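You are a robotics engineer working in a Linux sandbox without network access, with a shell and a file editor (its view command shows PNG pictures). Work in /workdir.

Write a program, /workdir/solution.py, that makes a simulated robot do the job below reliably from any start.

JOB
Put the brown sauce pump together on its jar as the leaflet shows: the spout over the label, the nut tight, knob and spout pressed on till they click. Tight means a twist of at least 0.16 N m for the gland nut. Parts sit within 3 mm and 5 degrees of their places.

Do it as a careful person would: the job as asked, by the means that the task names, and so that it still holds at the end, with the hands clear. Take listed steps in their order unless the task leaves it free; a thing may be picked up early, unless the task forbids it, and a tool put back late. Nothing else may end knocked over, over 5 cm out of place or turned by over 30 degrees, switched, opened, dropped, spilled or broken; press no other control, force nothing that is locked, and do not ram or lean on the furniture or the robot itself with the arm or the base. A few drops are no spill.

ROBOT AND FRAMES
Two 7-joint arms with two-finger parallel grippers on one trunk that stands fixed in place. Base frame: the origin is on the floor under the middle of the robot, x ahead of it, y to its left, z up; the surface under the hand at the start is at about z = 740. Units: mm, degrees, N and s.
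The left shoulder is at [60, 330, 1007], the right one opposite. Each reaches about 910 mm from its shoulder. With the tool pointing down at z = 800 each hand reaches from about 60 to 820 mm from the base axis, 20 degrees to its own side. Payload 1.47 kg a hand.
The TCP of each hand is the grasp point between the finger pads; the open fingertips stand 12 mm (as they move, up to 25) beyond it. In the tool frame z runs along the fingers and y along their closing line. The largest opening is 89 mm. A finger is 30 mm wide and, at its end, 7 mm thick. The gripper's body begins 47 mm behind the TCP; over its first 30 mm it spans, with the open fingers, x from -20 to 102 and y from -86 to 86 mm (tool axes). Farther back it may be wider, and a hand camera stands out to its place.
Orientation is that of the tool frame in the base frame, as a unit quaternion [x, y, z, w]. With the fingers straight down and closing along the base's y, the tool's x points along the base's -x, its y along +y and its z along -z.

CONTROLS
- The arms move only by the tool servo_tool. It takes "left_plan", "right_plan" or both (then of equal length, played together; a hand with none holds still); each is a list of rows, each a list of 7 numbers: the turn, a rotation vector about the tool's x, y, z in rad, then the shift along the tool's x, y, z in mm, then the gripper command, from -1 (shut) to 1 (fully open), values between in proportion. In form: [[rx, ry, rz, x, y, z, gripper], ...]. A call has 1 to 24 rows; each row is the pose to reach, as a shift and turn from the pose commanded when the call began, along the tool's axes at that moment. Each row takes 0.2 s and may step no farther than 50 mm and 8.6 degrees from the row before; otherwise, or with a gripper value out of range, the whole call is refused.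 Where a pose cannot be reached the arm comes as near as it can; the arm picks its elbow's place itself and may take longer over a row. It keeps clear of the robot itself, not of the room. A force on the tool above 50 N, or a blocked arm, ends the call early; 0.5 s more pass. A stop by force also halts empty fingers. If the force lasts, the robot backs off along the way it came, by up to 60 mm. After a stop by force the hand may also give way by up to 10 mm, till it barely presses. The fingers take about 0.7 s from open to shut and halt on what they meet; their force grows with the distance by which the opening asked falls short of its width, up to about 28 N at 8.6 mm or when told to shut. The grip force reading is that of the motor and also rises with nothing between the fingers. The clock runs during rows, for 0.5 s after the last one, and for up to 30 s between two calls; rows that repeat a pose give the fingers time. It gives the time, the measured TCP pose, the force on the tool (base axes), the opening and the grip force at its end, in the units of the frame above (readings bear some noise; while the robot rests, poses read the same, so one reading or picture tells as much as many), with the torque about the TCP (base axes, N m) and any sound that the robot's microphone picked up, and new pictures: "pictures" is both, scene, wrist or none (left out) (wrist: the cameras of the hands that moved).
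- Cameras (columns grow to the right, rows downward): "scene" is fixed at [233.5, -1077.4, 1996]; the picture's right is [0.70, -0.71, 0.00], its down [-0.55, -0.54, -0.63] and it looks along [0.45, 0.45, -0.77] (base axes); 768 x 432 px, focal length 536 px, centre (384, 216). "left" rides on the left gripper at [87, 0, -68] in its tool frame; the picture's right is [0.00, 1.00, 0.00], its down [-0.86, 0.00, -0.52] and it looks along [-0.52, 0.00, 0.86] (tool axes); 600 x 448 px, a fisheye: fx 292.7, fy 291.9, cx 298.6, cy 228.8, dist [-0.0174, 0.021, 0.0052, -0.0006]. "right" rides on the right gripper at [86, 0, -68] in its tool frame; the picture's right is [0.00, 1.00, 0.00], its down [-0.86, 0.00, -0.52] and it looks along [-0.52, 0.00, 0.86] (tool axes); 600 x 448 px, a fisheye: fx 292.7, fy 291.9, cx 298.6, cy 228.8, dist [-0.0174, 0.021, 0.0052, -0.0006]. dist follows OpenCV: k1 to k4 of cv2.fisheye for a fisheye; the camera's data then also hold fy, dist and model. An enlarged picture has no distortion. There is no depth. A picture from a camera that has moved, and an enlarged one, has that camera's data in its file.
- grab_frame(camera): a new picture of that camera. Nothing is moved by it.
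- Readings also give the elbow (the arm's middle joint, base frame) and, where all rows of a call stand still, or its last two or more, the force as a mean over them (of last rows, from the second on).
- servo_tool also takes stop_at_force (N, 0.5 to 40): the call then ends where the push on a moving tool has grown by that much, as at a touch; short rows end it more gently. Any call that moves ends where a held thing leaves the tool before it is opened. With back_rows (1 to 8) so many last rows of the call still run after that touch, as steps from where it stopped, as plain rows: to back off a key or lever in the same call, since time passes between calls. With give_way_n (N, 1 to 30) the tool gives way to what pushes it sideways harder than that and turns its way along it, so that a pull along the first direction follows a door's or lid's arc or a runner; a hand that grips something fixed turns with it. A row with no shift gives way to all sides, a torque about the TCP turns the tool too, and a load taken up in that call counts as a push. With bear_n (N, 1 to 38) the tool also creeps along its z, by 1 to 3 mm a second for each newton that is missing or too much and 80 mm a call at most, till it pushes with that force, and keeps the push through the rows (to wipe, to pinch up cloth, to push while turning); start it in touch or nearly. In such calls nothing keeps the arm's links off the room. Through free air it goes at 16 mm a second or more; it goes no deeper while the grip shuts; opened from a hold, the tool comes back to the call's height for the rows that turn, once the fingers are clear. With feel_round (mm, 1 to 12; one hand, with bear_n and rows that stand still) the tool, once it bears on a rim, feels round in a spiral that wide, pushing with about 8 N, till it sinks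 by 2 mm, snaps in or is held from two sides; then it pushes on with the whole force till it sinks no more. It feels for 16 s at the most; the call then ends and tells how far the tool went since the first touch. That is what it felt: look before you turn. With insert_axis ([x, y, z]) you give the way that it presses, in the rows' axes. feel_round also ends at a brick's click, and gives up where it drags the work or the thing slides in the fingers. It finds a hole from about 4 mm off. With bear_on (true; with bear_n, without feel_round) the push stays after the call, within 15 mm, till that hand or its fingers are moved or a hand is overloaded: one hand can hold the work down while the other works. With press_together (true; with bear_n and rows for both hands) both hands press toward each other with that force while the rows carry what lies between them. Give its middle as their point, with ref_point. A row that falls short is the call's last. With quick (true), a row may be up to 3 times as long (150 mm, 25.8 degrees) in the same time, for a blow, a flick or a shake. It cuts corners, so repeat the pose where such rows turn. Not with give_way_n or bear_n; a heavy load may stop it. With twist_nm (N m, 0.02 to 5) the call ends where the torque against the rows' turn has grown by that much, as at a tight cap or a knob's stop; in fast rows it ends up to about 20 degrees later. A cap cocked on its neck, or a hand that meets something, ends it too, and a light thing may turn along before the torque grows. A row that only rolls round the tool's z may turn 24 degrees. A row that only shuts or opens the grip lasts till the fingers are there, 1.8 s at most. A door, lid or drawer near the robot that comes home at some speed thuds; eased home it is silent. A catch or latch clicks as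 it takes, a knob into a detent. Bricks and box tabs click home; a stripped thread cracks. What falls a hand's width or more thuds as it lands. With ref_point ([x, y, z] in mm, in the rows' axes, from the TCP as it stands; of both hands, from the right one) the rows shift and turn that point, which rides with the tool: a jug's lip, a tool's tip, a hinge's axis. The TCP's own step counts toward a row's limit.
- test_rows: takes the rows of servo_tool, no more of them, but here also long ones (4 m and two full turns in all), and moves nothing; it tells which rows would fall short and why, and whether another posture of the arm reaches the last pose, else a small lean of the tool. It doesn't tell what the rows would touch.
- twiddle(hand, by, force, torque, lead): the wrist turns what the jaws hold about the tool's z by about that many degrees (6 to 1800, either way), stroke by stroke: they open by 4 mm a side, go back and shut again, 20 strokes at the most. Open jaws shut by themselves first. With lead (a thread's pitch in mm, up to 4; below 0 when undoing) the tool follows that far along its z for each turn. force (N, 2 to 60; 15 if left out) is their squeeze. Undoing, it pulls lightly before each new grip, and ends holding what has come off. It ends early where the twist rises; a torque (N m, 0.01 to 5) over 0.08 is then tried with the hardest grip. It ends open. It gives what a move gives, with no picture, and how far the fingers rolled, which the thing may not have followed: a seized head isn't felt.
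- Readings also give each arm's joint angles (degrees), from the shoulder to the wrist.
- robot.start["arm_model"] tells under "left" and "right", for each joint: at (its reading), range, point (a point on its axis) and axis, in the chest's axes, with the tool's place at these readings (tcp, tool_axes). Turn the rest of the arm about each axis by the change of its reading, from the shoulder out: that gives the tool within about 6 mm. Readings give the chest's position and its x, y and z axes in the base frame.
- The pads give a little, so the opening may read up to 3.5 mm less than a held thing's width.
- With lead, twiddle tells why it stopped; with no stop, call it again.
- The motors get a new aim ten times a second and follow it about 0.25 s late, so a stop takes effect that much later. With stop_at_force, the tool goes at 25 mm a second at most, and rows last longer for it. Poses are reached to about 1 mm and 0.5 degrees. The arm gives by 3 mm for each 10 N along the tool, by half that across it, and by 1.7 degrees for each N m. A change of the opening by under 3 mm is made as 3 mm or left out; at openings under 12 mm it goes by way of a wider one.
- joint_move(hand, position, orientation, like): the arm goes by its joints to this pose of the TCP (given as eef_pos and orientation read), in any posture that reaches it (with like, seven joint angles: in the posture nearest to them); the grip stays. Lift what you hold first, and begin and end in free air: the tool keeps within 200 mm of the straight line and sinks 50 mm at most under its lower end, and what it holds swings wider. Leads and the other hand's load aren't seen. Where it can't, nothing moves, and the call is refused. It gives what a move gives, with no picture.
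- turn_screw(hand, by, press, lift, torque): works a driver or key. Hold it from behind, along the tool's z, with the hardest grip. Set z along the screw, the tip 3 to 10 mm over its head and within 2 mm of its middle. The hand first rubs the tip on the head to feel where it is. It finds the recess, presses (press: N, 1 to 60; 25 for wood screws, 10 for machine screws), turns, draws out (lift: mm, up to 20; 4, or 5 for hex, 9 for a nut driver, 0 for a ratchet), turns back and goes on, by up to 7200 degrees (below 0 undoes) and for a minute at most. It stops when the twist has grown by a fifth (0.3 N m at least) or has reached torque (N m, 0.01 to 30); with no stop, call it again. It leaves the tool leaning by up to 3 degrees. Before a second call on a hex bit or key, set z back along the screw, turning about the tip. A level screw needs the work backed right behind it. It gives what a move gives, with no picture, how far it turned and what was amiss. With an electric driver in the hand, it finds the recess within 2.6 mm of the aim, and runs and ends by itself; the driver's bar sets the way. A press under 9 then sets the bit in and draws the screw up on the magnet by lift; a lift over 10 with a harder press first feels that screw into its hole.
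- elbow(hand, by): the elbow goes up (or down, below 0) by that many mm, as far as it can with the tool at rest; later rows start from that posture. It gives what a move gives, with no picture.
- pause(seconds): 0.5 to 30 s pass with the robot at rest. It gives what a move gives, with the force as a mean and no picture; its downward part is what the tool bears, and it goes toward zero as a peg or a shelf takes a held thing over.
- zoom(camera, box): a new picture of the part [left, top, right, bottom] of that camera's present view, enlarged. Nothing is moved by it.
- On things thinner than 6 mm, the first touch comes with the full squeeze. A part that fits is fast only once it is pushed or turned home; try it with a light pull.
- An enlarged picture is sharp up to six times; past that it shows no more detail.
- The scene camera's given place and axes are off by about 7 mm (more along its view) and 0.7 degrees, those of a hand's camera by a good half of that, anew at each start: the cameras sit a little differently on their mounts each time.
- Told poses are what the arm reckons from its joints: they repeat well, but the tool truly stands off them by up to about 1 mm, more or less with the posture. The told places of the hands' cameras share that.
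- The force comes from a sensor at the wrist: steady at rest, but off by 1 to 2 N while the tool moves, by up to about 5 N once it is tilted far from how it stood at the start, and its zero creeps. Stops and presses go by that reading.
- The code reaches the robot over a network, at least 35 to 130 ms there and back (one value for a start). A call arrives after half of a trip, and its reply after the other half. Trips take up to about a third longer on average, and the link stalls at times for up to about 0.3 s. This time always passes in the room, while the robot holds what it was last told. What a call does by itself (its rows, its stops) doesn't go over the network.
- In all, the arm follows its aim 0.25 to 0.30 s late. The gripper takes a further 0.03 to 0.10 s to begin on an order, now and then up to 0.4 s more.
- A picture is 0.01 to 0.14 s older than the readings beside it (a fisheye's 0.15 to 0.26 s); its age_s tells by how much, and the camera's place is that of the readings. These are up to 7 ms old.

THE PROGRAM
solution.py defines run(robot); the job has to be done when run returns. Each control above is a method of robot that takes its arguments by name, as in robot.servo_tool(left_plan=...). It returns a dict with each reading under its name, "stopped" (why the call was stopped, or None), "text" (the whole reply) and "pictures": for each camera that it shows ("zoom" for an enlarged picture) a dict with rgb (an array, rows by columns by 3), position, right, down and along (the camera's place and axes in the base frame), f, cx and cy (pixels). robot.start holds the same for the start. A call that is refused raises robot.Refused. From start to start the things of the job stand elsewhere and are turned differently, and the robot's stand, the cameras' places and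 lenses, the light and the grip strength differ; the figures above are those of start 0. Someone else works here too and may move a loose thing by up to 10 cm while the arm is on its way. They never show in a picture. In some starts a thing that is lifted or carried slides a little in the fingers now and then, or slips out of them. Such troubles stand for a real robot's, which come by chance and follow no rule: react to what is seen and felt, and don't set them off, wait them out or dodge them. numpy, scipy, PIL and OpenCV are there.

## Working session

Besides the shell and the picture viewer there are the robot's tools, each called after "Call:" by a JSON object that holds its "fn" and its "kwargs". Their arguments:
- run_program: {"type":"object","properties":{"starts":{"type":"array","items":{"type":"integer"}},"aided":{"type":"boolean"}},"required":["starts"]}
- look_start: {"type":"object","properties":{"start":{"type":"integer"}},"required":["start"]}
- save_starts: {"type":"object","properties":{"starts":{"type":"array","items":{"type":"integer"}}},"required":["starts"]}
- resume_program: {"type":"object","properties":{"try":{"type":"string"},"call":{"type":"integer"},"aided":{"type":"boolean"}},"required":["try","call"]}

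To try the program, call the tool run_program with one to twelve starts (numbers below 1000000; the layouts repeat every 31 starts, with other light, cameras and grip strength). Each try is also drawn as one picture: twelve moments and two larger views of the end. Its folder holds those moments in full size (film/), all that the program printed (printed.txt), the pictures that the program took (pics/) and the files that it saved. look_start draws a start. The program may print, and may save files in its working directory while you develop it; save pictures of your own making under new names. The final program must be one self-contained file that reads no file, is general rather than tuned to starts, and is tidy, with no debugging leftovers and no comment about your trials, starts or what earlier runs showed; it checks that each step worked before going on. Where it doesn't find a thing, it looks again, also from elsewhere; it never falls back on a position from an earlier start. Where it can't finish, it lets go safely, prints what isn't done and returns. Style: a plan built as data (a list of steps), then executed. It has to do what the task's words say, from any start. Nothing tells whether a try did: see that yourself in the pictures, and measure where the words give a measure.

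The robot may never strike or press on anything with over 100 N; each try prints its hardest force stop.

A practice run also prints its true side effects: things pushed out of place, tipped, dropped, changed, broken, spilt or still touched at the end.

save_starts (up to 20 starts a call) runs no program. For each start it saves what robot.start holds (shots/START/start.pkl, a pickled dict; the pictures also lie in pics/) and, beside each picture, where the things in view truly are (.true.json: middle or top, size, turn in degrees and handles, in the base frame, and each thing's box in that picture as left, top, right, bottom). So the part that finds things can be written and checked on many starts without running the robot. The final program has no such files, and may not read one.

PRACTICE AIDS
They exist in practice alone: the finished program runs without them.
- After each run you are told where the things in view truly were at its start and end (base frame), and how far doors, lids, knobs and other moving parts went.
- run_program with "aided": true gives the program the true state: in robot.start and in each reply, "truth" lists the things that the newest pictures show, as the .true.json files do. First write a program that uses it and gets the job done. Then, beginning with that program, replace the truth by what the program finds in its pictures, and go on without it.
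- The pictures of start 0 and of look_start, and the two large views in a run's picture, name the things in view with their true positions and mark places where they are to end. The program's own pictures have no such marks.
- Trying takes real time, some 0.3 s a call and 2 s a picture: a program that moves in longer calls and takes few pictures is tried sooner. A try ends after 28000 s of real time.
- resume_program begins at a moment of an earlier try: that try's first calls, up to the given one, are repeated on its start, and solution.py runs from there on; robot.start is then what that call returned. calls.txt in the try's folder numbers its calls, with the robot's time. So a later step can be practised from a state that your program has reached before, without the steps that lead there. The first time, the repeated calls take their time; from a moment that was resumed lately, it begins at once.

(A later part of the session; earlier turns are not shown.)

```bash
cd /workdir; cat dev/t3.py dev/t4.py dev/lib.py dev/e13.py dev/e14.py dev/e9.py dev/e12.py; ls runs; ls start0/pics
```

```text
exec(open('/workdir/dev/lib.py').read())
import json
def TT(s):
    T={}
    for f in glob.glob(f'/workdir/shots/{s}/pics/*.true.json'):
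        d=json.load(open(f)); d=d if isinstance(d,list) else d.get('things',d)
        for t in d: T[t['name']]=t
    return T
for s in (0,4,5,9,10,14):
    D=f'/workdir/runs/019_start{s}/'; T=pickle.load(open(D+'T.pkl','rb')); ms=dict(zip(('left','right'),[Pose(**m) for m in pickle.load(open(D+'mounts.pkl','rb'))]))
    V={h:kept(D+h+'_survey.pkl',ms[h]) for h in ms}
    def show(th,h,c,r,yaws,step,true=None):
        t=time.time(); res=sweep(th,V[h],Pose(c),r,yaws,step); 
        print(s,th.name,h,'%.1fs'%(time.time()-t),[('%.2f'%sc,(p.p-(true.p if true else 0))[:2].round().tolist(),round(wrap(p.yaw-(true.yaw if true else 0),th.period or 1))) for sc,p in res])
    show(DRYING_BOARD,'left',[640,310,740],170,np.arange(-130,-50,3),6)
    show(PEG_BOARD,'right',[630,-160,740],170,np.arange(-130,-50,3),6)
    j=tp(T,'jar'); show(JAR,'left' if j.p[1]>80 else 'right',[630,80,740],170,np.arange(0,180,5),5,j)
    show(BARREL,'left',[470,400,740],200,[0],2.5,tp(T,'barrel'))
exec(open('/workdir/dev/lib.py').read())
TH=dict(seal=SEAL,guide=GUIDE,nut=NUT,knob=KNOB,spring=SPRING,plunger=PLUNGER,lid=LID,ball=BALL,jar=JAR,barrel=BARREL)
def insp(th,v,g):
    big=th.radius>50
    res=sweep(th,v,g,20,np.arange(-8,9,2) if th.period else [0],1.5 if big else 1.0,2)
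    w=th.wobble
    fits=[(fit_edges(th.shapes,p,[v],[2,2,0,w,w,2 if th.period else 0],1.6),sc) for sc,p in res]
    return fits
rng=np.random.default_rng(0)
for n,th in TH.items():
    o=f'{n:8s}'; t=time.time(); fp=[]
    for s in (0,4,5,9,10,14):
        D=f'/workdir/runs/019_start{s}/'; T=pickle.load(open(D+'T.pkl','rb')); ms=dict(zip(('left','right'),[Pose(**m) for m in pickle.load(open(D+'cal.pkl','rb'))]))
        def view(n):
            h='left' if n in('lid','ball','jar','barrel') else 'right'; return kept(D+f"{h}_{'cal0' if n in('guide','barrel') else n}.pkl",ms[h])
        P=tp(T,n); fits=insp(th,view(n),P.nudged(np.r_[rng.uniform(-10,10,2),0,0,0,rng.uniform(-4,4)]))
        f,sc=fits[0]; o+=f' | {sc:.2f} {f.support:.2f} {apart(f.pose.p,P.p):.1f}'+(f' (2nd {fits[1][1]:.2f} {fits[1][0].support:.2f})' if len(fits)>1 else '')
        if s in(0,9) and th.radius<50:
            for m in TH:
                if m!=n and TH[m].radius<50:
                    Q=tp(T,m); ff=insp(th,view(m),Pose([*Q.p[:2],P.p[2]]))
                    fp+=[(round(float(sc),2),round(float(f.support),2),m) for f,sc in ff if f.support>0.45]
    print(o,'%.1fs'%((time.time()-t)/6)); print('     FP',fp)
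import pickle,glob,time,sys
for f in ('a_vision','c_things','dbg'): exec(open(f'/workdir/dev/{f}.py').read())
np.set_printoptions(suppress=True,precision=2,linewidth=170)
def kept(f,m):
    lens,tool,w=pickle.load(open(f,'rb'))[:3]; return View(lens,Pose(**tool),m,w)
def tp(T,n):
    t=T[n]; return upright([*t['centre'][:2],t['foot_top_z'][0]],t['yaw'])
def run(robot):
    L,R=hands(robot); R.opening=70; show(R,'start')
    R.play([R.aim]); show(R,'null')
    R.shift(UP*90); show(R,'up'); T=tr(robot,'plunger','knob','spout','lid')
    hold=pick(R,'knob',tp(T,'knob'),28,13,38,-30,35)
    R.look((R.pose*hold).p,35)
    c=np.array(T['plunger']['centre'][:2])+[0.7,-0.3]
    R.travel(pointing_down([*c,975],-30),1000); R.settle(pointing_down([*c,963],-30)); R.look([*c,923],35)
    R.move(pointing_down([*c,930],-30),step=2,stop_at_force=2); show(R,'touch'); tr(robot,'knob','plunger')
    for k in range(14):
        R.shift(-UP*4,step=2); show(R,'push')
        if 'click' in R.reply['text'] or R.force[2]>35: break
    tr(robot,'knob','plunger')
    R.move(pointing_down([*c,950],-30),step=5); show(R,'back');tr(robot,'knob','plunger')
    R.open_to(54); R.shift(UP*60); tr(robot,'knob','plunger')
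    R.look([*c,920],60)
def run(robot):
    L,R=hands(robot); R.opening=89; R.shift(UP*30)
    stub=np.array([657.,-54,760]); c=stub+[-25,-6,35]
    for yaw,z,side in ((-76,865,30),(-120,865,30),(-166,865,10),(-256,865,30),(-210,880,0)):
        R.travel(pointing_down([c[0],c[1],z],yaw)*Pose([side,0,0]),900 if yaw!=-76 else 1000); keep(R.look(c,55),f'sp{yaw}'); show(R,'view')
    R.opening=30
    tilt=Pose(R=turn([0,9,0]))
    g=pointing_down(stub,-166)*tilt*Pose([-3,0,-68+14-25.5]); print(g.p,g.R)
    R.move(g*Pose([0,0,-40])); keep(R.look(c,55),'sp_hover'); R.move(g,step=8,stop_at_force=4); R.settle(g); keep(R.look(c,55),'sp_pre'); R.open_to(0); show(R,'grip'); keep(R.look(c,55),'sp_grip')
    R.move(g*Pose([0,0,-30]),step=5); R.travel(pointing_down([480,-100,1000],-180),1000); keep(R.look(R.pose([0,0,50]),50),'sp_held'); tr(robot,'spout')
    for t in (40,60):
        P=pointing_down([470,45,1020],270)*Pose(R=turn([0,-t,0]))
        L.opening=89; L.move(pointing_down([450,250,1020],270),P) if t==40 else L.move(P); show(L,'L'); keep(L.look(R.pose([-30,0,50]),55),f'sp_L{t}')
    pickle.dump(vars(R.pose),open('Rpose.pkl','wb'))
    L.move(pointing_down([450,250,1020],270),pointing_down([400,330,1000],30))
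def run(robot):
    L,R=hands(robot); T=tr(robot,'lid'); lid=tp(T,'lid')
    def rodlook(lid,shapes,tag):
        lid=lidlook(R,lid,-30,120,shapes,20)
        v=R.look(lid([0,22,80]),45); rod=fit1(R,v,'rod',upright(lid([0,22,46])),[1,1,1.5,2,2,0],3,tag,ROD)
        print('   rod top',rod([0,0,50]),'neck',lid([0,22,28])); return lid,rod
    hold=pick(R,'guide',tp(T,'guide'),15.6,8,26,-30,30)
    hold=inhand(R,'guide',hold,15,25)
    lid,rod=rodlook(lid,LID3,'guide'); top=rod([0,0,50])
    goal=upright(top,(R.pose*hold).yaw)*hold.inverse()
    R.move(goal.shifted(UP*15)); R.settle(goal.shifted(UP*3)); R.look(top,25)
    R.move(goal.shifted(-UP*12),step=2,stop_at_force=3); show(R,'guide on'); print(goal.p); tr(robot,'plunger')
    goal=over(R,'guide',hold,lid,[0,22,45.5],-30,-6.8)
    R.move(goal.shifted(UP*10),step=5,stop_at_force=3); R.move(goal.shifted(-UP*1),step=2,stop_at_force=3); show(R,'guide down'); print(goal.p)
    R.open_to(36); R.shift(UP*80); tr(robot,'guide','plunger')
    hold=pick(R,'nut',tp(T,'nut'),40.3,24,50,-30,45)
    hold=inhand(R,'nut',hold,40,40)
    R.travel(pointing_down(lid([0,22,175]),-30)*Pose([30,0,0]),1000); R.look()
    top=lid([0,22,96])
    goal=upright(top,(R.pose*hold).yaw)*hold.inverse()
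    R.move(goal.shifted(UP*10)); R.move(goal.shifted(-UP*30),step=5,stop_at_force=3); R.look(top,40); show(R,'nut over')
    R.move(goal.shifted(-UP*85),step=3,stop_at_force=3); show(R,'nut down'); tr(robot,'nut','plunger')
    R.look(top,60)
def run(robot):
    L,R=hands(robot); R.opening=70
    def yawto(y): R.move(pointing_down(R.aim.p,y),swing=20)
    print(R.yaw_of(R.aim))
    for stroke in range(4):
        yawto(-20); R.open_to(0); show(R,'gripped')
        for k in range(12 if stroke else 2):
            n=1 if stroke else 8
            R.play([R.aim*Pose(R=turn([0,0,15*(i+1)])) for i in range(n)]+[R.aim*Pose(R=turn([0,0,15*n]))],bear_n=15)
            T=truth(robot.grab_frame(camera='scene')) if abs(R.torque[2])>0.05 else None
            print(stroke,'yaw %.0f z %.1f'%(R.yaw_of(R.pose),R.pose.p[2]),R.force,R.torque[2],R.reply['stopped'],extra(R.reply),T and (T['nut']['yaw'],T['nut']['foot_top_z'][0],T['jar']['yaw']))
            if 'crack' in R.reply['text'] or abs(R.torque[2])>0.9: return
        R.open_to(70)
002_start0
003_start0
004_start0
005_start0
006_start0
007_start0
008_start0
009_start0
010_start0
011_start0
012_start0
013_start0
014_start0
015_start0
016_start0
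017_start0
018_start0
019_start0
019_start10
019_start14
019_start4
019_start5
019_start9
000_left.json
000_left.png
000_right.json
000_right.png
000_scene.json
000_scene.png
```

View /workdir/start0/pics/000_scene.png

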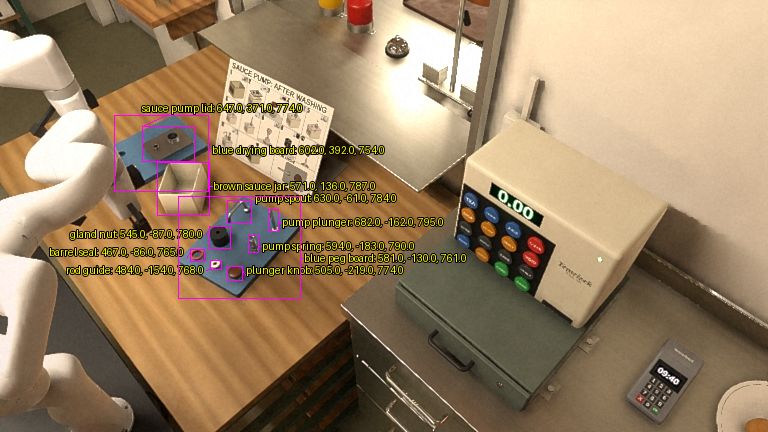

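```bash
cd /workdir; cat dev/parts1.py dev/e6.py dev/e7.py dev/e8.py dev/e11.py dev/e15.py
```

```text
SH={
'seal':[Turned((13.3,0),(15.5,0),(15.5,8),(18.6,8),(18.6,10.5),(13.3,10.5))],
'guide':[Turned((5.6,0),(9.1,0),(9.1,6.8),(12.9,6.8),(12.9,15.6),(5.6,15.6))],
'nut':[Turned((20,0),(25,0),(25,36),(24.7,40.3),(5.8,40.3),(5.8,36),(20,36))],
'knob':[Turned((5,0),(11,0),(11,12),(19,15),(19,23.8),(17,26),(10,27.5),(0,28),(0,15))],
'spring':[Turned((7.6,0),(9,0),(9,60),(7.6,60))],
'plunger':[Turned((0,0),(9.1,0),(9.1,13.8),(5,13.8),(5,99),(0,99))],
'barrel':[Turned((4,0),(11,0),(12.5,2),(12.5,101),(18.4,101),(18.4,103.8),(12.5,103.8),(12.5,115),(9.6,115),(9.6,4))],
'ball':[Sphere(7)],
'lid':[Block(54.5,69.5,9,8.3,11),Turned((16.1,11),(19.8,11),(19.3,28),(16.1,28),at=(0,22,0)),Turned((6.1,11),(10.2,11),(10.2,23),(6.1,23),at=(0,-40,0))],
'jar':[Block(52.3,67.3,9,1,94,4.6)],
'board':[Block(110,140,9,0,20)],
}
import pickle
def truth(r): return {t['name'].split()[-1]:t for t in r.get('truth',[])}
def extra(r): return [l for l in r['text'].split('\n') if not l.startswith(('left_','right_','time','chest')) and 'joints allow' not in l]
def show(h,tag): print(f"[{h.reply['time']:.0f}] {tag}: p",np.round(h.pose.p,1),'F',h.force,'T',h.torque,'w',h.width,h.squeeze,'|',h.reply['stopped'],extra(h.reply))
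N=[0]
def fit1(h,view,n,pose,slack,reach=4,tag='',shapes=None):
    shapes=shapes or SH[n]
    (f,),_=fit_things([(shapes,pose,slack)],[view],reach)
    N[0]+=1; cv2.imwrite(f'ov{N[0]:03d}_{n}_{tag}.png',overlay(view,[(shapes,f.pose)],600)[:,:,::-1])
    pickle.dump((view.lens,vars(view.tool),vars(view.mount),view.width,vars(f.pose)),open(f'ov{N[0]:03d}_{n}_{tag}.pkl','wb'))
    print(f'   fit {n} {tag}',np.round(f.pose.p,2),'yaw %.1f tilt %.1f sup %.2f n %d'%(f.pose.yaw,f.pose.tilt,f.support,f.count),'d',np.round(f.pose.p-pose.p,2))
    return f.pose
def tp(T,n):
    t=T[n]; return upright([*t['centre'][:2],t['foot_top_z'][0]],t['yaw'])
def hands(robot):
    L,R=Hand(robot,'left'),Hand(robot,'right')
    L.mount=Pose([91.18,-2.58,-69.71],turn([0.15,-0.128,-0.122])@M0); R.mount=Pose([89.74,1.74,-72.43],turn([-0.035,0.649,-0.008])@M0)
    return L,R
M0=Rotation.from_matrix(np.array([[0,-0.8563,-0.5165],[1,0,0],[0,-0.5165,0.8563]])).as_matrix()
def pick(h,n,pose,height,tipz,width,yaw,rad,slack=[2,2,0,0,0,0],at=(0,0,0),shapes=None):
    c=pose(at); top=pose.p[2]+height
    h.opening=width+16
    h.travel(pointing_down([c[0],c[1],top+75],yaw)*Pose([-20,0,0]),960)
    pose=fit1(h,h.look(c+UP*height/2,rad),n,pose,slack,tag='pick',shapes=shapes); c=pose(at)
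    g=pointing_down(c+UP*(tipz+fingertip(width)),yaw)
    h.move(pointing_down([c[0],c[1],top+35],yaw)); h.move(g.shifted(UP*4),step=15); h.settle(g); h.open_to(0); show(h,'grip '+n)
    hold=h.pose.inverse()*pose
    h.shift(UP*40,step=10); h.move(Pose([*h.aim.p[:2],max(960,h.aim.p[2])],h.aim.R)); show(h,'lifted')
    return hold
def inhand(h,n,hold,height,rad,slack=[1,1,1,1,1,0]):
    p=h.pose*hold; v=h.look(p([0,0,height/2]),rad); p=fit1(h,v,n,h.pose*hold,slack,2.5,'held'); return h.pose.inverse()*p
def run(robot):
    L,R=hands(robot); T=truth(robot.start)
    R.travel(pointing_down([400,-330,1000],-30),1000)
    jar=tp(T,'jar'); L.opening=30
    L.travel(pointing_down(jar.p+UP*230,45)*Pose([-20,0,0]),960)
    jar=fit1(L,L.look(jar.p+UP*90,100),'jar',jar,[2,2,0,0,0,1])
    g=pointing_down(jar([-50,0,95]),225)
    L.move(g.shifted(UP*60)); L.move(g,step=15); L.open_to(0); hold=L.pose.inverse()*jar
    L.shift(UP*8,step=3); L.move((upright([350,100,748],135)*hold.inverse()),step=20);  L.move((upright([350,60,748],-90)*hold.inverse()),step=20); show(L,'jar')
    L.shift(-UP*8,step=3); L.open_to(30); L.shift(UP*100)
    lid=tp(T,'lid')
    hold=pick(L,'lid',lid,28,14,40,lid.yaw+180,90,[2,2,0,0,0,1],at=(0,22,0))
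    v=L.look(); p=fit1(L,v,'lid',L.pose*hold,[1,1,1,1,1,1],2.5,'held'); hold=L.pose.inverse()*p
    L.travel(pointing_down([372,190,960],90),960)
    jar=fit1(L,L.look(),'jar',upright([350,60,740],-90),[3,3,0,0,0,2],6)
    goal=jar*Pose([0,0,87])*hold.inverse()
    L.move(goal.shifted(UP*60)); L.settle(goal.shifted(UP*11)); show(L,'over')
    L.move(goal.shifted(-UP*3),step=2,stop_at_force=6); show(L,'lid down'); print('goal',goal.p)
    L.open_to(56); L.shift(UP*100)
    lid=fit1(L,L.look(jar.p+UP*100,100),'lid',jar*Pose([0,0,87]),[2,2,1,1,1,1])
    L.travel(pointing_down([400,330,1000],30),1000)
    hold=pick(R,'seal',tp(T,'seal'),10.5,6,17,-30,35)
    R.look((R.pose*hold).p,35)
    neck=lid([0,22,28])
    R.travel(pointing_down(neck+UP*70,-30)*Pose([-35,0,0]),960)
    lid=fit1(R,R.look(neck,60),'lid',lid,[2,2,0,0,0,1],tag='R'); neck=lid([0,22,28])
    goal=upright(neck-UP*8,(R.pose*hold).yaw)*hold.inverse()
    R.move(goal.shifted(UP*25)); R.settle(goal.shifted(UP*10)); show(R,'over')
    R.move(goal.shifted(UP*2),step=1,stop_at_force=3); show(R,'seal down'); print('goal',goal.p)
    R.look(neck,35)
    for w in (22,28,34,45): R.open_to(w); show(R,'open')
    R.look(neck,35)
    R.shift(UP*50); v=R.look(neck,35); fit1(R,v,'seal',upright(neck-UP*8),[1,1,2,2,2,0])
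    print(truth(robot.grab_frame(camera='right'))['seal'])
def tr(robot,*names):
    T=truth(robot.grab_frame(camera='scene'))
    for n in names:
        t=T.get(n); print('   TRUE',n,{k:v for k,v in t.items() if k not in('name','box','handles')} if t else None)
    return T
def run(robot):
    L,R=hands(robot); T=truth(robot.start)
    R.travel(pointing_down([400,-330,1000],-30),1000)
    jar=tp(T,'jar'); L.opening=30
    L.travel(pointing_down(jar.p+UP*230,45)*Pose([-20,0,0]),960)
    jar=fit1(L,L.look(jar.p+UP*90,100),'jar',jar,[2,2,0,0,0,1],2.2)
    g=pointing_down(jar([-50,0,95]),225)
    L.move(g.shifted(UP*60)); L.move(g,step=15); L.open_to(0); hold=L.pose.inverse()*jar
    L.shift(UP*12,step=3); L.move((upright([380,100,752],135)*hold.inverse()),step=20);  L.move((upright([380,40,752],-120)*hold.inverse()),step=20); show(L,'jar')
    L.shift(-UP*12,step=3); L.open_to(30); L.shift(UP*100)
    lid=tp(T,'lid')
    hold=pick(L,'lid',lid,28,14,40,lid.yaw+180,90,[2,2,0,0,0,1],at=(0,22,0))
    v=L.look(); p=fit1(L,v,'lid',L.pose*hold,[1,1,1,1,1,1],2.5,'held'); hold=L.pose.inverse()*p
    L.travel(pointing_down([402,170,960],90),960)
    jar=tp(tr(robot,'jar'),'jar')
    jar=fit1(L,L.look(),'jar',jar,[3,3,0,0,0,2],2.2)
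    goal=jar*Pose([0,0,87])*hold.inverse()
    L.move(goal.shifted(UP*60)); L.settle(goal.shifted(UP*11)); show(L,'over')
    L.move(goal.shifted(-UP*3),step=2,stop_at_force=6); show(L,'lid down'); print('goal',goal.p)
    L.open_to(56); L.shift(UP*100)
    lid=fit1(L,L.look(jar.p+UP*100,100),'lid',jar*Pose([0,0,87]),[2,2,1,1,1,1],2.2)
    tr(robot,'jar','lid')
    L.travel(pointing_down([400,330,1000],30),1000)
    seal=tp(T,'seal'); R.opening=54
    R.travel(pointing_down(seal.p+UP*85,-30)*Pose([-20,0,0]),960)
    seal=fit1(R,R.look(seal.p+UP*5,35),'seal',seal,[2,2,0,0,0,0])
    g=pointing_down([*seal.p[:2],792],-30); R.move(g.shifted(UP*30)); R.settle(g); R.open_to(0); show(R,'seal'); hold=R.pose.inverse()*seal
    R.shift(UP*40,step=10); R.look((R.pose*hold).p,35)
    neck=lid([0,22,28])
    R.travel(pointing_down(neck+UP*70,-30)*Pose([-35,0,0]),960)
    lid=fit1(R,R.look(neck,60),'lid',lid,[2,2,0,0,0,1],tag='R'); neck=lid([0,22,28])
    goal=upright(neck-UP*8,(R.pose*hold).yaw)*hold.inverse()
    R.move(goal.shifted(UP*25)); R.settle(goal.shifted(UP*10)); show(R,'over'); tr(robot,'seal')
    R.move(goal.shifted(UP*2),step=1,stop_at_force=3); show(R,'seal down'); print('goal',goal.p); tr(robot,'seal')
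    R.look(neck,35)
    for w in (22,28,34,45): R.open_to(w); show(R,'open'); tr(robot,'seal')
    R.look(neck,35)
    R.shift(UP*50); v=R.look(neck,35); fit1(R,v,'seal',upright(neck-UP*8),[1,1,2,2,2,0])
    tr(robot,'seal','lid')
def run(robot):
    L,R=hands(robot); T=truth(robot.start)
    R.travel(pointing_down([400,-330,1000],-30),1000)
    jar=tp(T,'jar'); L.opening=30
    L.travel(pointing_down(jar.p+UP*230,45)*Pose([-20,0,0]),960)
    jar=fit1(L,L.look(jar.p+UP*90,100),'jar',jar,[2,2,0,0,0,1],2.2)
    g=pointing_down(jar([50,0,90]),225)
    L.move(g.shifted(UP*60)); L.move(g,step=15); L.open_to(0); hold=L.pose.inverse()*jar
    L.move((upright([380,100,741],135)*hold.inverse()),step=15); show(L,'jar'); tr(robot,'jar')
    L.move((upright([380,40,741],-120)*hold.inverse()),step=15,swing=5); show(L,'jar'); tr(robot,'jar')
    L.open_to(30); L.shift(UP*100)
    lid=tp(T,'lid')
    hold=pick(L,'lid',lid,28,14,40,lid.yaw+180,90,[2,2,0,0,0,1],at=(0,22,0))
    v=L.look(); p=fit1(L,v,'lid',L.pose*hold,[1,1,1,1,1,1],2.5,'held'); hold=L.pose.inverse()*p
    L.travel(pointing_down([402,170,960],90),960)
    jar=tp(tr(robot,'jar'),'jar')
    jar=fit1(L,L.look(),'jar',jar,[3,3,0,0,0,2],2.2)
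    goal=jar*Pose([0,0,87])*hold.inverse()
    L.move(goal.shifted(UP*60)); L.settle(goal.shifted(UP*11))
    L.move(goal.shifted(-UP*3),step=2,stop_at_force=6); show(L,'lid down'); print('goal',goal.p)
    L.open_to(56); L.shift(UP*100)
    lid=fit1(L,L.look(jar.p+UP*100,100),'lid',jar*Pose([0,0,87]),[2,2,1,1,1,1],2.2)
    tr(robot,'jar','lid')
    L.travel(pointing_down([400,330,1000],30),1000)
    seal=tp(T,'seal'); R.opening=54
    R.travel(pointing_down(seal.p+UP*85,-30)*Pose([-20,0,0]),960)
    seal=fit1(R,R.look(seal.p+UP*5,35),'seal',seal,[2,2,0,0,0,0])
    g=pointing_down([*seal.p[:2],792],-30); R.move(g.shifted(UP*30)); R.settle(g); R.open_to(0); show(R,'seal'); hold=R.pose.inverse()*seal
    R.shift(UP*40,step=10)
    lid=lidlook(R,lid,-30,70,SH['lid'])
    goal=over(R,'seal',hold,lid,[0,22,28],-30,-8)
    R.move(goal.shifted(UP*25)); R.settle(goal.shifted(UP*10))
    R.move(goal.shifted(UP*2),step=1,stop_at_force=3); show(R,'seal down'); print('goal',goal.p)
    R.open_to(45); R.shift(UP*50); tr(robot,'seal')
    R.travel(pointing_down([400,-330,1000],-30),1000)
    # barrel
    hold=pick(L,'barrel',tp(T,'barrel'),115,105,25,30,70)
    L.move(Pose([*L.aim.p[:2],1010],L.aim.R))
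    hold=inhand(L,'barrel',hold,115,70)
    lid=lidlook(L,lid,30,160,LID2,-35)
    goal=over(L,'barrel',hold,lid,[0,22,30.5],30,-101)
    L.move(goal.shifted(UP*115)); L.settle(goal.shifted(UP*104)); L.look(lid([0,22,30]),30); 
    L.move(goal.shifted(UP*90),step=2,stop_at_force=3); show(L,'barrel in')
    L.move(goal.shifted(-UP*3),step=5,stop_at_force=6); show(L,'barrel down'); print('goal',goal.p)
    L.open_to(42); L.shift(UP*50); tr(robot,'barrel','seal')
    # ball
    hold=pick(L,'ball',tp(T,'ball'),14,3.5,14,30,25)
    hold=inhand(L,'ball',hold,14,20,[1,1,1,0,0,0])
    lid=lidlook(L,lid,30,80,LID3)
    goal=over(L,'ball',hold,lid,[0,22,44.5],30,-2.5)
    L.move(goal.shifted(UP*15)); L.settle(goal.shifted(UP*5)); L.move(goal,step=1,stop_at_force=3); show(L,'ball down'); print('goal',goal.p); L.look(lid([0,22,45]),25)
    L.open_to(24); show(L,'ball released'); L.shift(UP*50); tr(robot,'ball')
    L.travel(pointing_down([400,330,1000],30),1000)
    # spring
    hold=pick(R,'spring',tp(T,'spring'),60,40,18,-30,45)
    hold=inhand(R,'spring',hold,60,45)
    lid=lidlook(R,lid,-30,110,LID3)
    goal=over(R,'spring',hold,lid,[0,22,44.5],-30,-38)
    R.move(goal.shifted(UP*50)); R.settle(goal.shifted(UP*41)); R.look(lid([0,22,45]),25); R.move(goal,step=2,stop_at_force=3); show(R,'spring down'); print('goal',goal.p)
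    R.open_to(28); show(R,'spring released'); R.shift(UP*50); tr(robot,'spring','ball')
    # plunger
    hold=pick(R,'plunger',tp(T,'plunger'),99,78,10,-10,60,[2,2,0,2,2,0])
    R.move(Pose([*R.aim.p[:2],1000],R.aim.R))
    hold=inhand(R,'plunger',hold,99,60)
    lid=lidlook(R,lid,-30,150,LID3)
    goal=over(R,'plunger',hold,lid,[0,22,44.5],-30,-60)
    R.move(goal.shifted(UP*72)); R.settle(goal.shifted(UP*63)); R.look(lid([0,22,45]),25); R.move(goal,step=2,stop_at_force=3); show(R,'plunger down'); print('goal',goal.p)
    R.open_to(24); show(R,'plunger released'); R.shift(UP*50); tr(robot,'plunger','spring','ball')
    R.look(lid([0,22,70]),60)
def run(robot):
    L,R=hands(robot); T=tr(robot,'lid','guide'); lid=tp(T,'lid')
    R.move(Pose([400.3,30,915],R.aim.R),step=5,stop_at_force=4); show(R,'guide mid')
    R.move(Pose([400,30,897],R.aim.R),step=2,stop_at_force=4); show(R,'guide down')
    R.open_to(36); R.shift(UP*80); tr(robot,'guide','plunger')
    hold=pick(R,'nut',tp(T,'nut'),40.3,24,50,-30,45)
    R.travel(pointing_down([400,30,1000],-30),1000)
    R.move(pointing_down([400,30,945],-30),step=8,stop_at_force=3); R.settle(pointing_down([400,30,942],-30)); show(R,'nut over')
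    R.move(pointing_down([400,30,880],-30),step=3,stop_at_force=3); show(R,'nut down'); tr(robot,'nut','plunger')
    for k in range(3):
        R.read(robot.twiddle(hand='right',by=720,lead=3,torque=0.25),1.0); R.opening=R.width; show(R,'twiddle'); print(R.reply['text'][-400:]); tr(robot,'nut','lid','jar')
        if R.reply['stopped']: break
    R.look(lid([0,22,50]),60)
def run(robot):
    L,R=Hand(robot,'left'),Hand(robot,'right'); T=truth(robot.start)
    pickle.dump((vars(L.mount),vars(R.mount)),open('mounts.pkl','wb'))
    for h,y in ((L,330),(R,-160)):
        h.opening=89; h.move(pointing_down([500,y,1130],10*h.side)); show(h,'survey'); keep(h.look(),h.name+'_survey'); T.update(truth(robot.grab_frame(camera=h.name)))
        keep(h.look([630,60,790],170),h.name+'_surveyzoom')
    T.update(truth(robot.grab_frame(camera='scene')))
    pickle.dump(T,open('T.pkl','wb'))
    for h,n in ((L,'barrel'),(R,'guide')):
        t=T[n]; top=np.array([*t['centre'][:2],t['foot_top_z'][1]])
        for k,(yaw,z,side) in enumerate(((20,140,0),(20,40,0),(200,40,0),(200,140,0),(110,100,60))):
            h.move(pointing_down(top+UP*z,yaw*h.side)*Pose([0,side,0]),swing=8); keep(h.look(top,30),f'{h.name}_cal{k}')
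        for n in (('lid','ball','jar') if h is L else ('seal','nut','knob','spring','plunger')):
            t=T[n]; top=np.array([*t['centre'][:2],t['foot_top_z'][1]]); p=pointing_down([*top[:2],max(top[2]+80,885)],20*h.side)*Pose([-20,0,0])
            p=p.shifted(unit((h.shoulder-p.p)*[1,1,0])*max(0,15-h.reach_left(p.p)))
            h.travel(p,900); keep(h.look(top-UP*t['size'][2]/2,max(t['size'])/2+25),f'{h.name}_{n}')
        h.travel(pointing_down([400,340*h.side,1050],20*h.side),1000)
    T2=truth(robot.grab_frame(camera='scene'))
    print([(n,np.array(T2[n]['centre'])-T[n]['centre']) for n in T2 if n in T and np.abs(np.array(T2[n]['centre'])-T[n]['centre']).max()>2])
```

```bash
cd /workdir; ls runs/019_start0 runs/018_start0 runs/018_start0/pics| head -80; cat runs/019_start0/calls.txt | head -20; cat shots/0/pics/000_scene.true.json | head -c 2500
```

```text
runs/018_start0:
Rpose.pkl
calls.txt
film
film.png
pics
printed.txt
solution.py
sp-120.pkl
sp-166.pkl
sp-210.pkl
sp-256.pkl
sp-76.pkl
sp_L40.pkl
sp_L60.pkl
sp_grip.pkl
sp_held.pkl
sp_hover.pkl
sp_pre.pkl

runs/018_start0/pics:
339_left.json
339_left.png
340_right.json
340_right.png
344_zoom.json
344_zoom.png
347_zoom.json
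347_zoom.png
350_zoom.json
350_zoom.png
353_zoom.json
353_zoom.png
357_zoom.json
357_zoom.png
360_zoom.json
360_zoom.png
364_zoom.json
364_zoom.png
367_zoom.json
367_zoom.png
371_zoom.json
371_zoom.png
372_scene.json
372_scene.png
376_zoom.json
376_zoom.png
379_zoom.json
379_zoom.png

runs/019_start0:
T.pkl
cal.pkl
calls.txt
film
film.png
left_ball.pkl
left_cal0.pkl
left_cal1.pkl
left_cal2.pkl
left_cal3.pkl
left_cal4.pkl
left_jar.pkl
left_lid.pkl
left_survey.pkl
left_surveyzoom.pkl
mounts.pkl
pics
printed.txt
right_cal0.pkl
right_cal1.pkl
right_cal2.pkl
right_cal3.pkl
right_cal4.pkl
right_knob.pkl
right_nut.pkl
right_plunger.pkl
right_seal.pkl
right_spring.pkl
right_survey.pkl
1 1.6 s servo_tool
2 2.7 s pause
3 2.9 s grab_frame
4 3.0 s grab_frame
5 4.1 s pause
6 4.2 s zoom
7 5.7 s servo_tool
8 6.8 s pause
9 7.0 s grab_frame
10 7.1 s grab_frame
11 8.2 s pause
12 8.3 s zoom
13 8.5 s grab_frame
14 10.2 s servo_tool
15 11.3 s pause
16 11.4 s zoom
17 12.7 s servo_tool
18 13.8 s pause
19 13.9 s zoom
20 19.2 s servo_tool
{"time_s": 0.0, "things": [{"name": "brown sauce jar", "centre": [571.0, 136.0, 787.0], "size": [105.0, 135.0, 95.0], "yaw": 135.0, "tilt": 0, "foot_top_z": [740.0, 835.0], "box": [157, 162, 209, 215]}, {"name": "sauce pump lid", "centre": [647.0, 371.0, 774.0], "size": [109.0, 139.0, 28.0], "yaw": -92.0, "tilt": 0, "foot_top_z": [760.0, 788.0], "box": [142, 126, 194, 161]}, {"name": "barrel seal", "centre": [467.0, -86.0, 765.0], "size": [37.0, 37.0, 11.0], "yaw": -76.0, "tilt": 0, "foot_top_z": [760.0, 771.0], "box": [190, 249, 204, 261]}, {"name": "pump barrel", "centre": [448.0, 404.0, 797.0], "size": [37.0, 37.0, 115.0], "yaw": 165.0, "tilt": 0, "foot_top_z": [740.0, 855.0]}, {"name": "valve ball", "centre": [511.0, 345.0, 774.0], "size": [14.0, 14.0, 14.0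], "yaw": -92.0, "tilt": 0, "foot_top_z": [767.0, 781.0]}, {"name": "pump spring", "centre": [594.0, -183.0, 790.0], "size": [18.0, 18.0, 60.0], "yaw": -76.0, "tilt": 0, "foot_top_z": [760.0, 820.0], "box": [248, 235, 258, 252]}, {"name": "pump plunger", "centre": [682.0, -162.0, 795.0], "size": [18.0, 18.0, 99.0], "yaw": -76.0, "tilt": 0, "foot_top_z": [746.0, 845.0], "box": [268, 209, 278, 231]}, {"name": "rod guide", "centre": [484.0, -154.0, 768.0], "size": [26.0, 26.0, 16.0], "yaw": -76.0, "tilt": 0, "foot_top_z": [760.0, 776.0], "box": [210, 260, 221, 269]}, {"name": "gland nut", "centre": [545.0, -87.0, 780.0], "size": [50.0, 50.0, 40.0], "yaw": -76.0, "tilt": 0, "foot_top_z": [760.0, 800.0], "box": [209, 226, 230, 248]}, {"name": "plunger knob", "centre": [505.0, -219.0, 774.0], "size": [38.0, 38.0, 28.0], "yaw": -76.0, "tilt": 0, "foot_top_z": [760.0, 788.0], "box": [227, 266, 242, 280]}, {"name": "pump spout", "centre": [630.0, -61.0, 784.0], "size": [19.0, 82.0, 78.0], "yaw": -76.0, "tilt": 9, "foot_top_z": [739.0, 829.0], "box": [227, 200, 251, 223]}, {"name": "blue peg board", "centre": [581.0, -130.0, 761.0], "size": [220.0, 280.0, 42.0], "yaw": -76.0, "tilt": 0, "foot_top_z": [740.0, 782.0], "box": [178, 196, 300, 298]}, {"name": "blue drying board", "centre": [602.0, 392.0, 754.0], "size": [220.0, 280.0, 28.0], "yaw": -92.0, "tilt": 0, "foot_top_z": [740.0, 768.0], "box": [114, 115, 208, 191]}]}
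```

View /workdir/runs/018_start0/film.png

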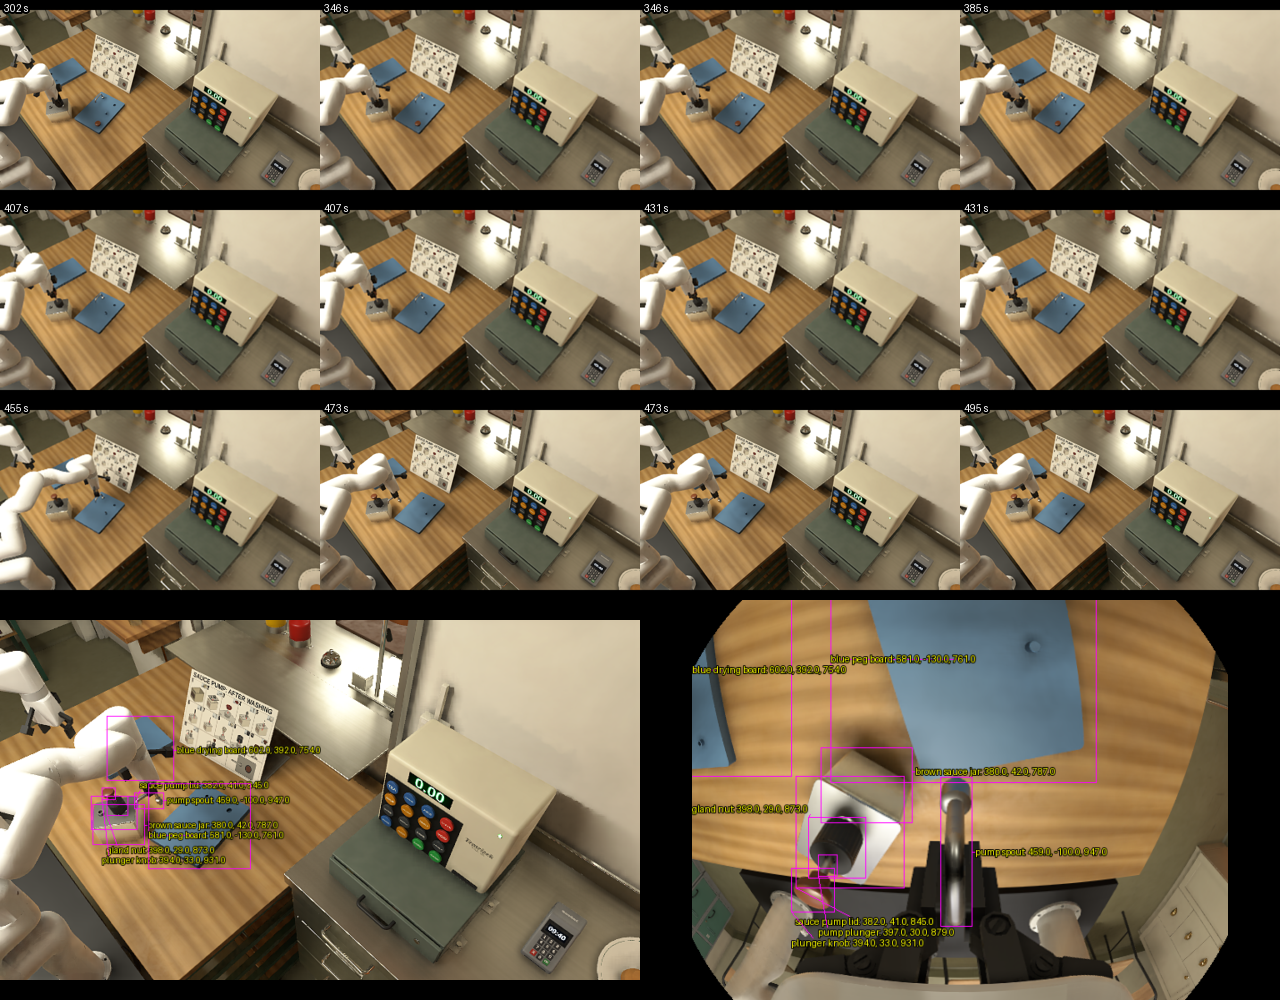

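```bash
cd /workdir; ls pics; cat dev/mont.py; python3 -c "
import pickle,cv2
for s in (0,9):
  for h in ('left','right'):
    l,t,w=pickle.load(open(f'runs/019_start{s}/{h}_survey.pkl','rb'))[:3]
    cv2.imwrite(f'/tmp/sv_{s}_{h}.png',l['rgb'][:,:,::-1])
"; python3 dev/mont.py /tmp/m.png 2 600 /tmp/sv_0_left.png /tmp/sv_0_right.png /tmp/sv_9_left.png /tmp/sv_9_right.png
```

```text
a.png
b.png
c.png
scenes0.png
scenes1.png
import sys,glob
from PIL import Image, ImageDraw
# usage: mont.py out cols width files...
out,cols,w=sys.argv[1],int(sys.argv[2]),int(sys.argv[3]); fs=sys.argv[4:]
ims=[Image.open(f).convert('RGB') for f in fs]
h=max(int(i.height*w/i.width) for i in ims)
rows=(len(ims)+cols-1)//cols
M=Image.new('RGB',(cols*w,rows*h))
for k,(i,f) in enumerate(zip(ims,fs)):
    i=i.resize((w,int(i.height*w/i.width)),Image.LANCZOS); ImageDraw.Draw(i).text((3,3),f.split('/')[-1][:-4],fill=(255,0,255))
    M.paste(i,((k%cols)*w,(k//cols)*h))
M.save(out)
```

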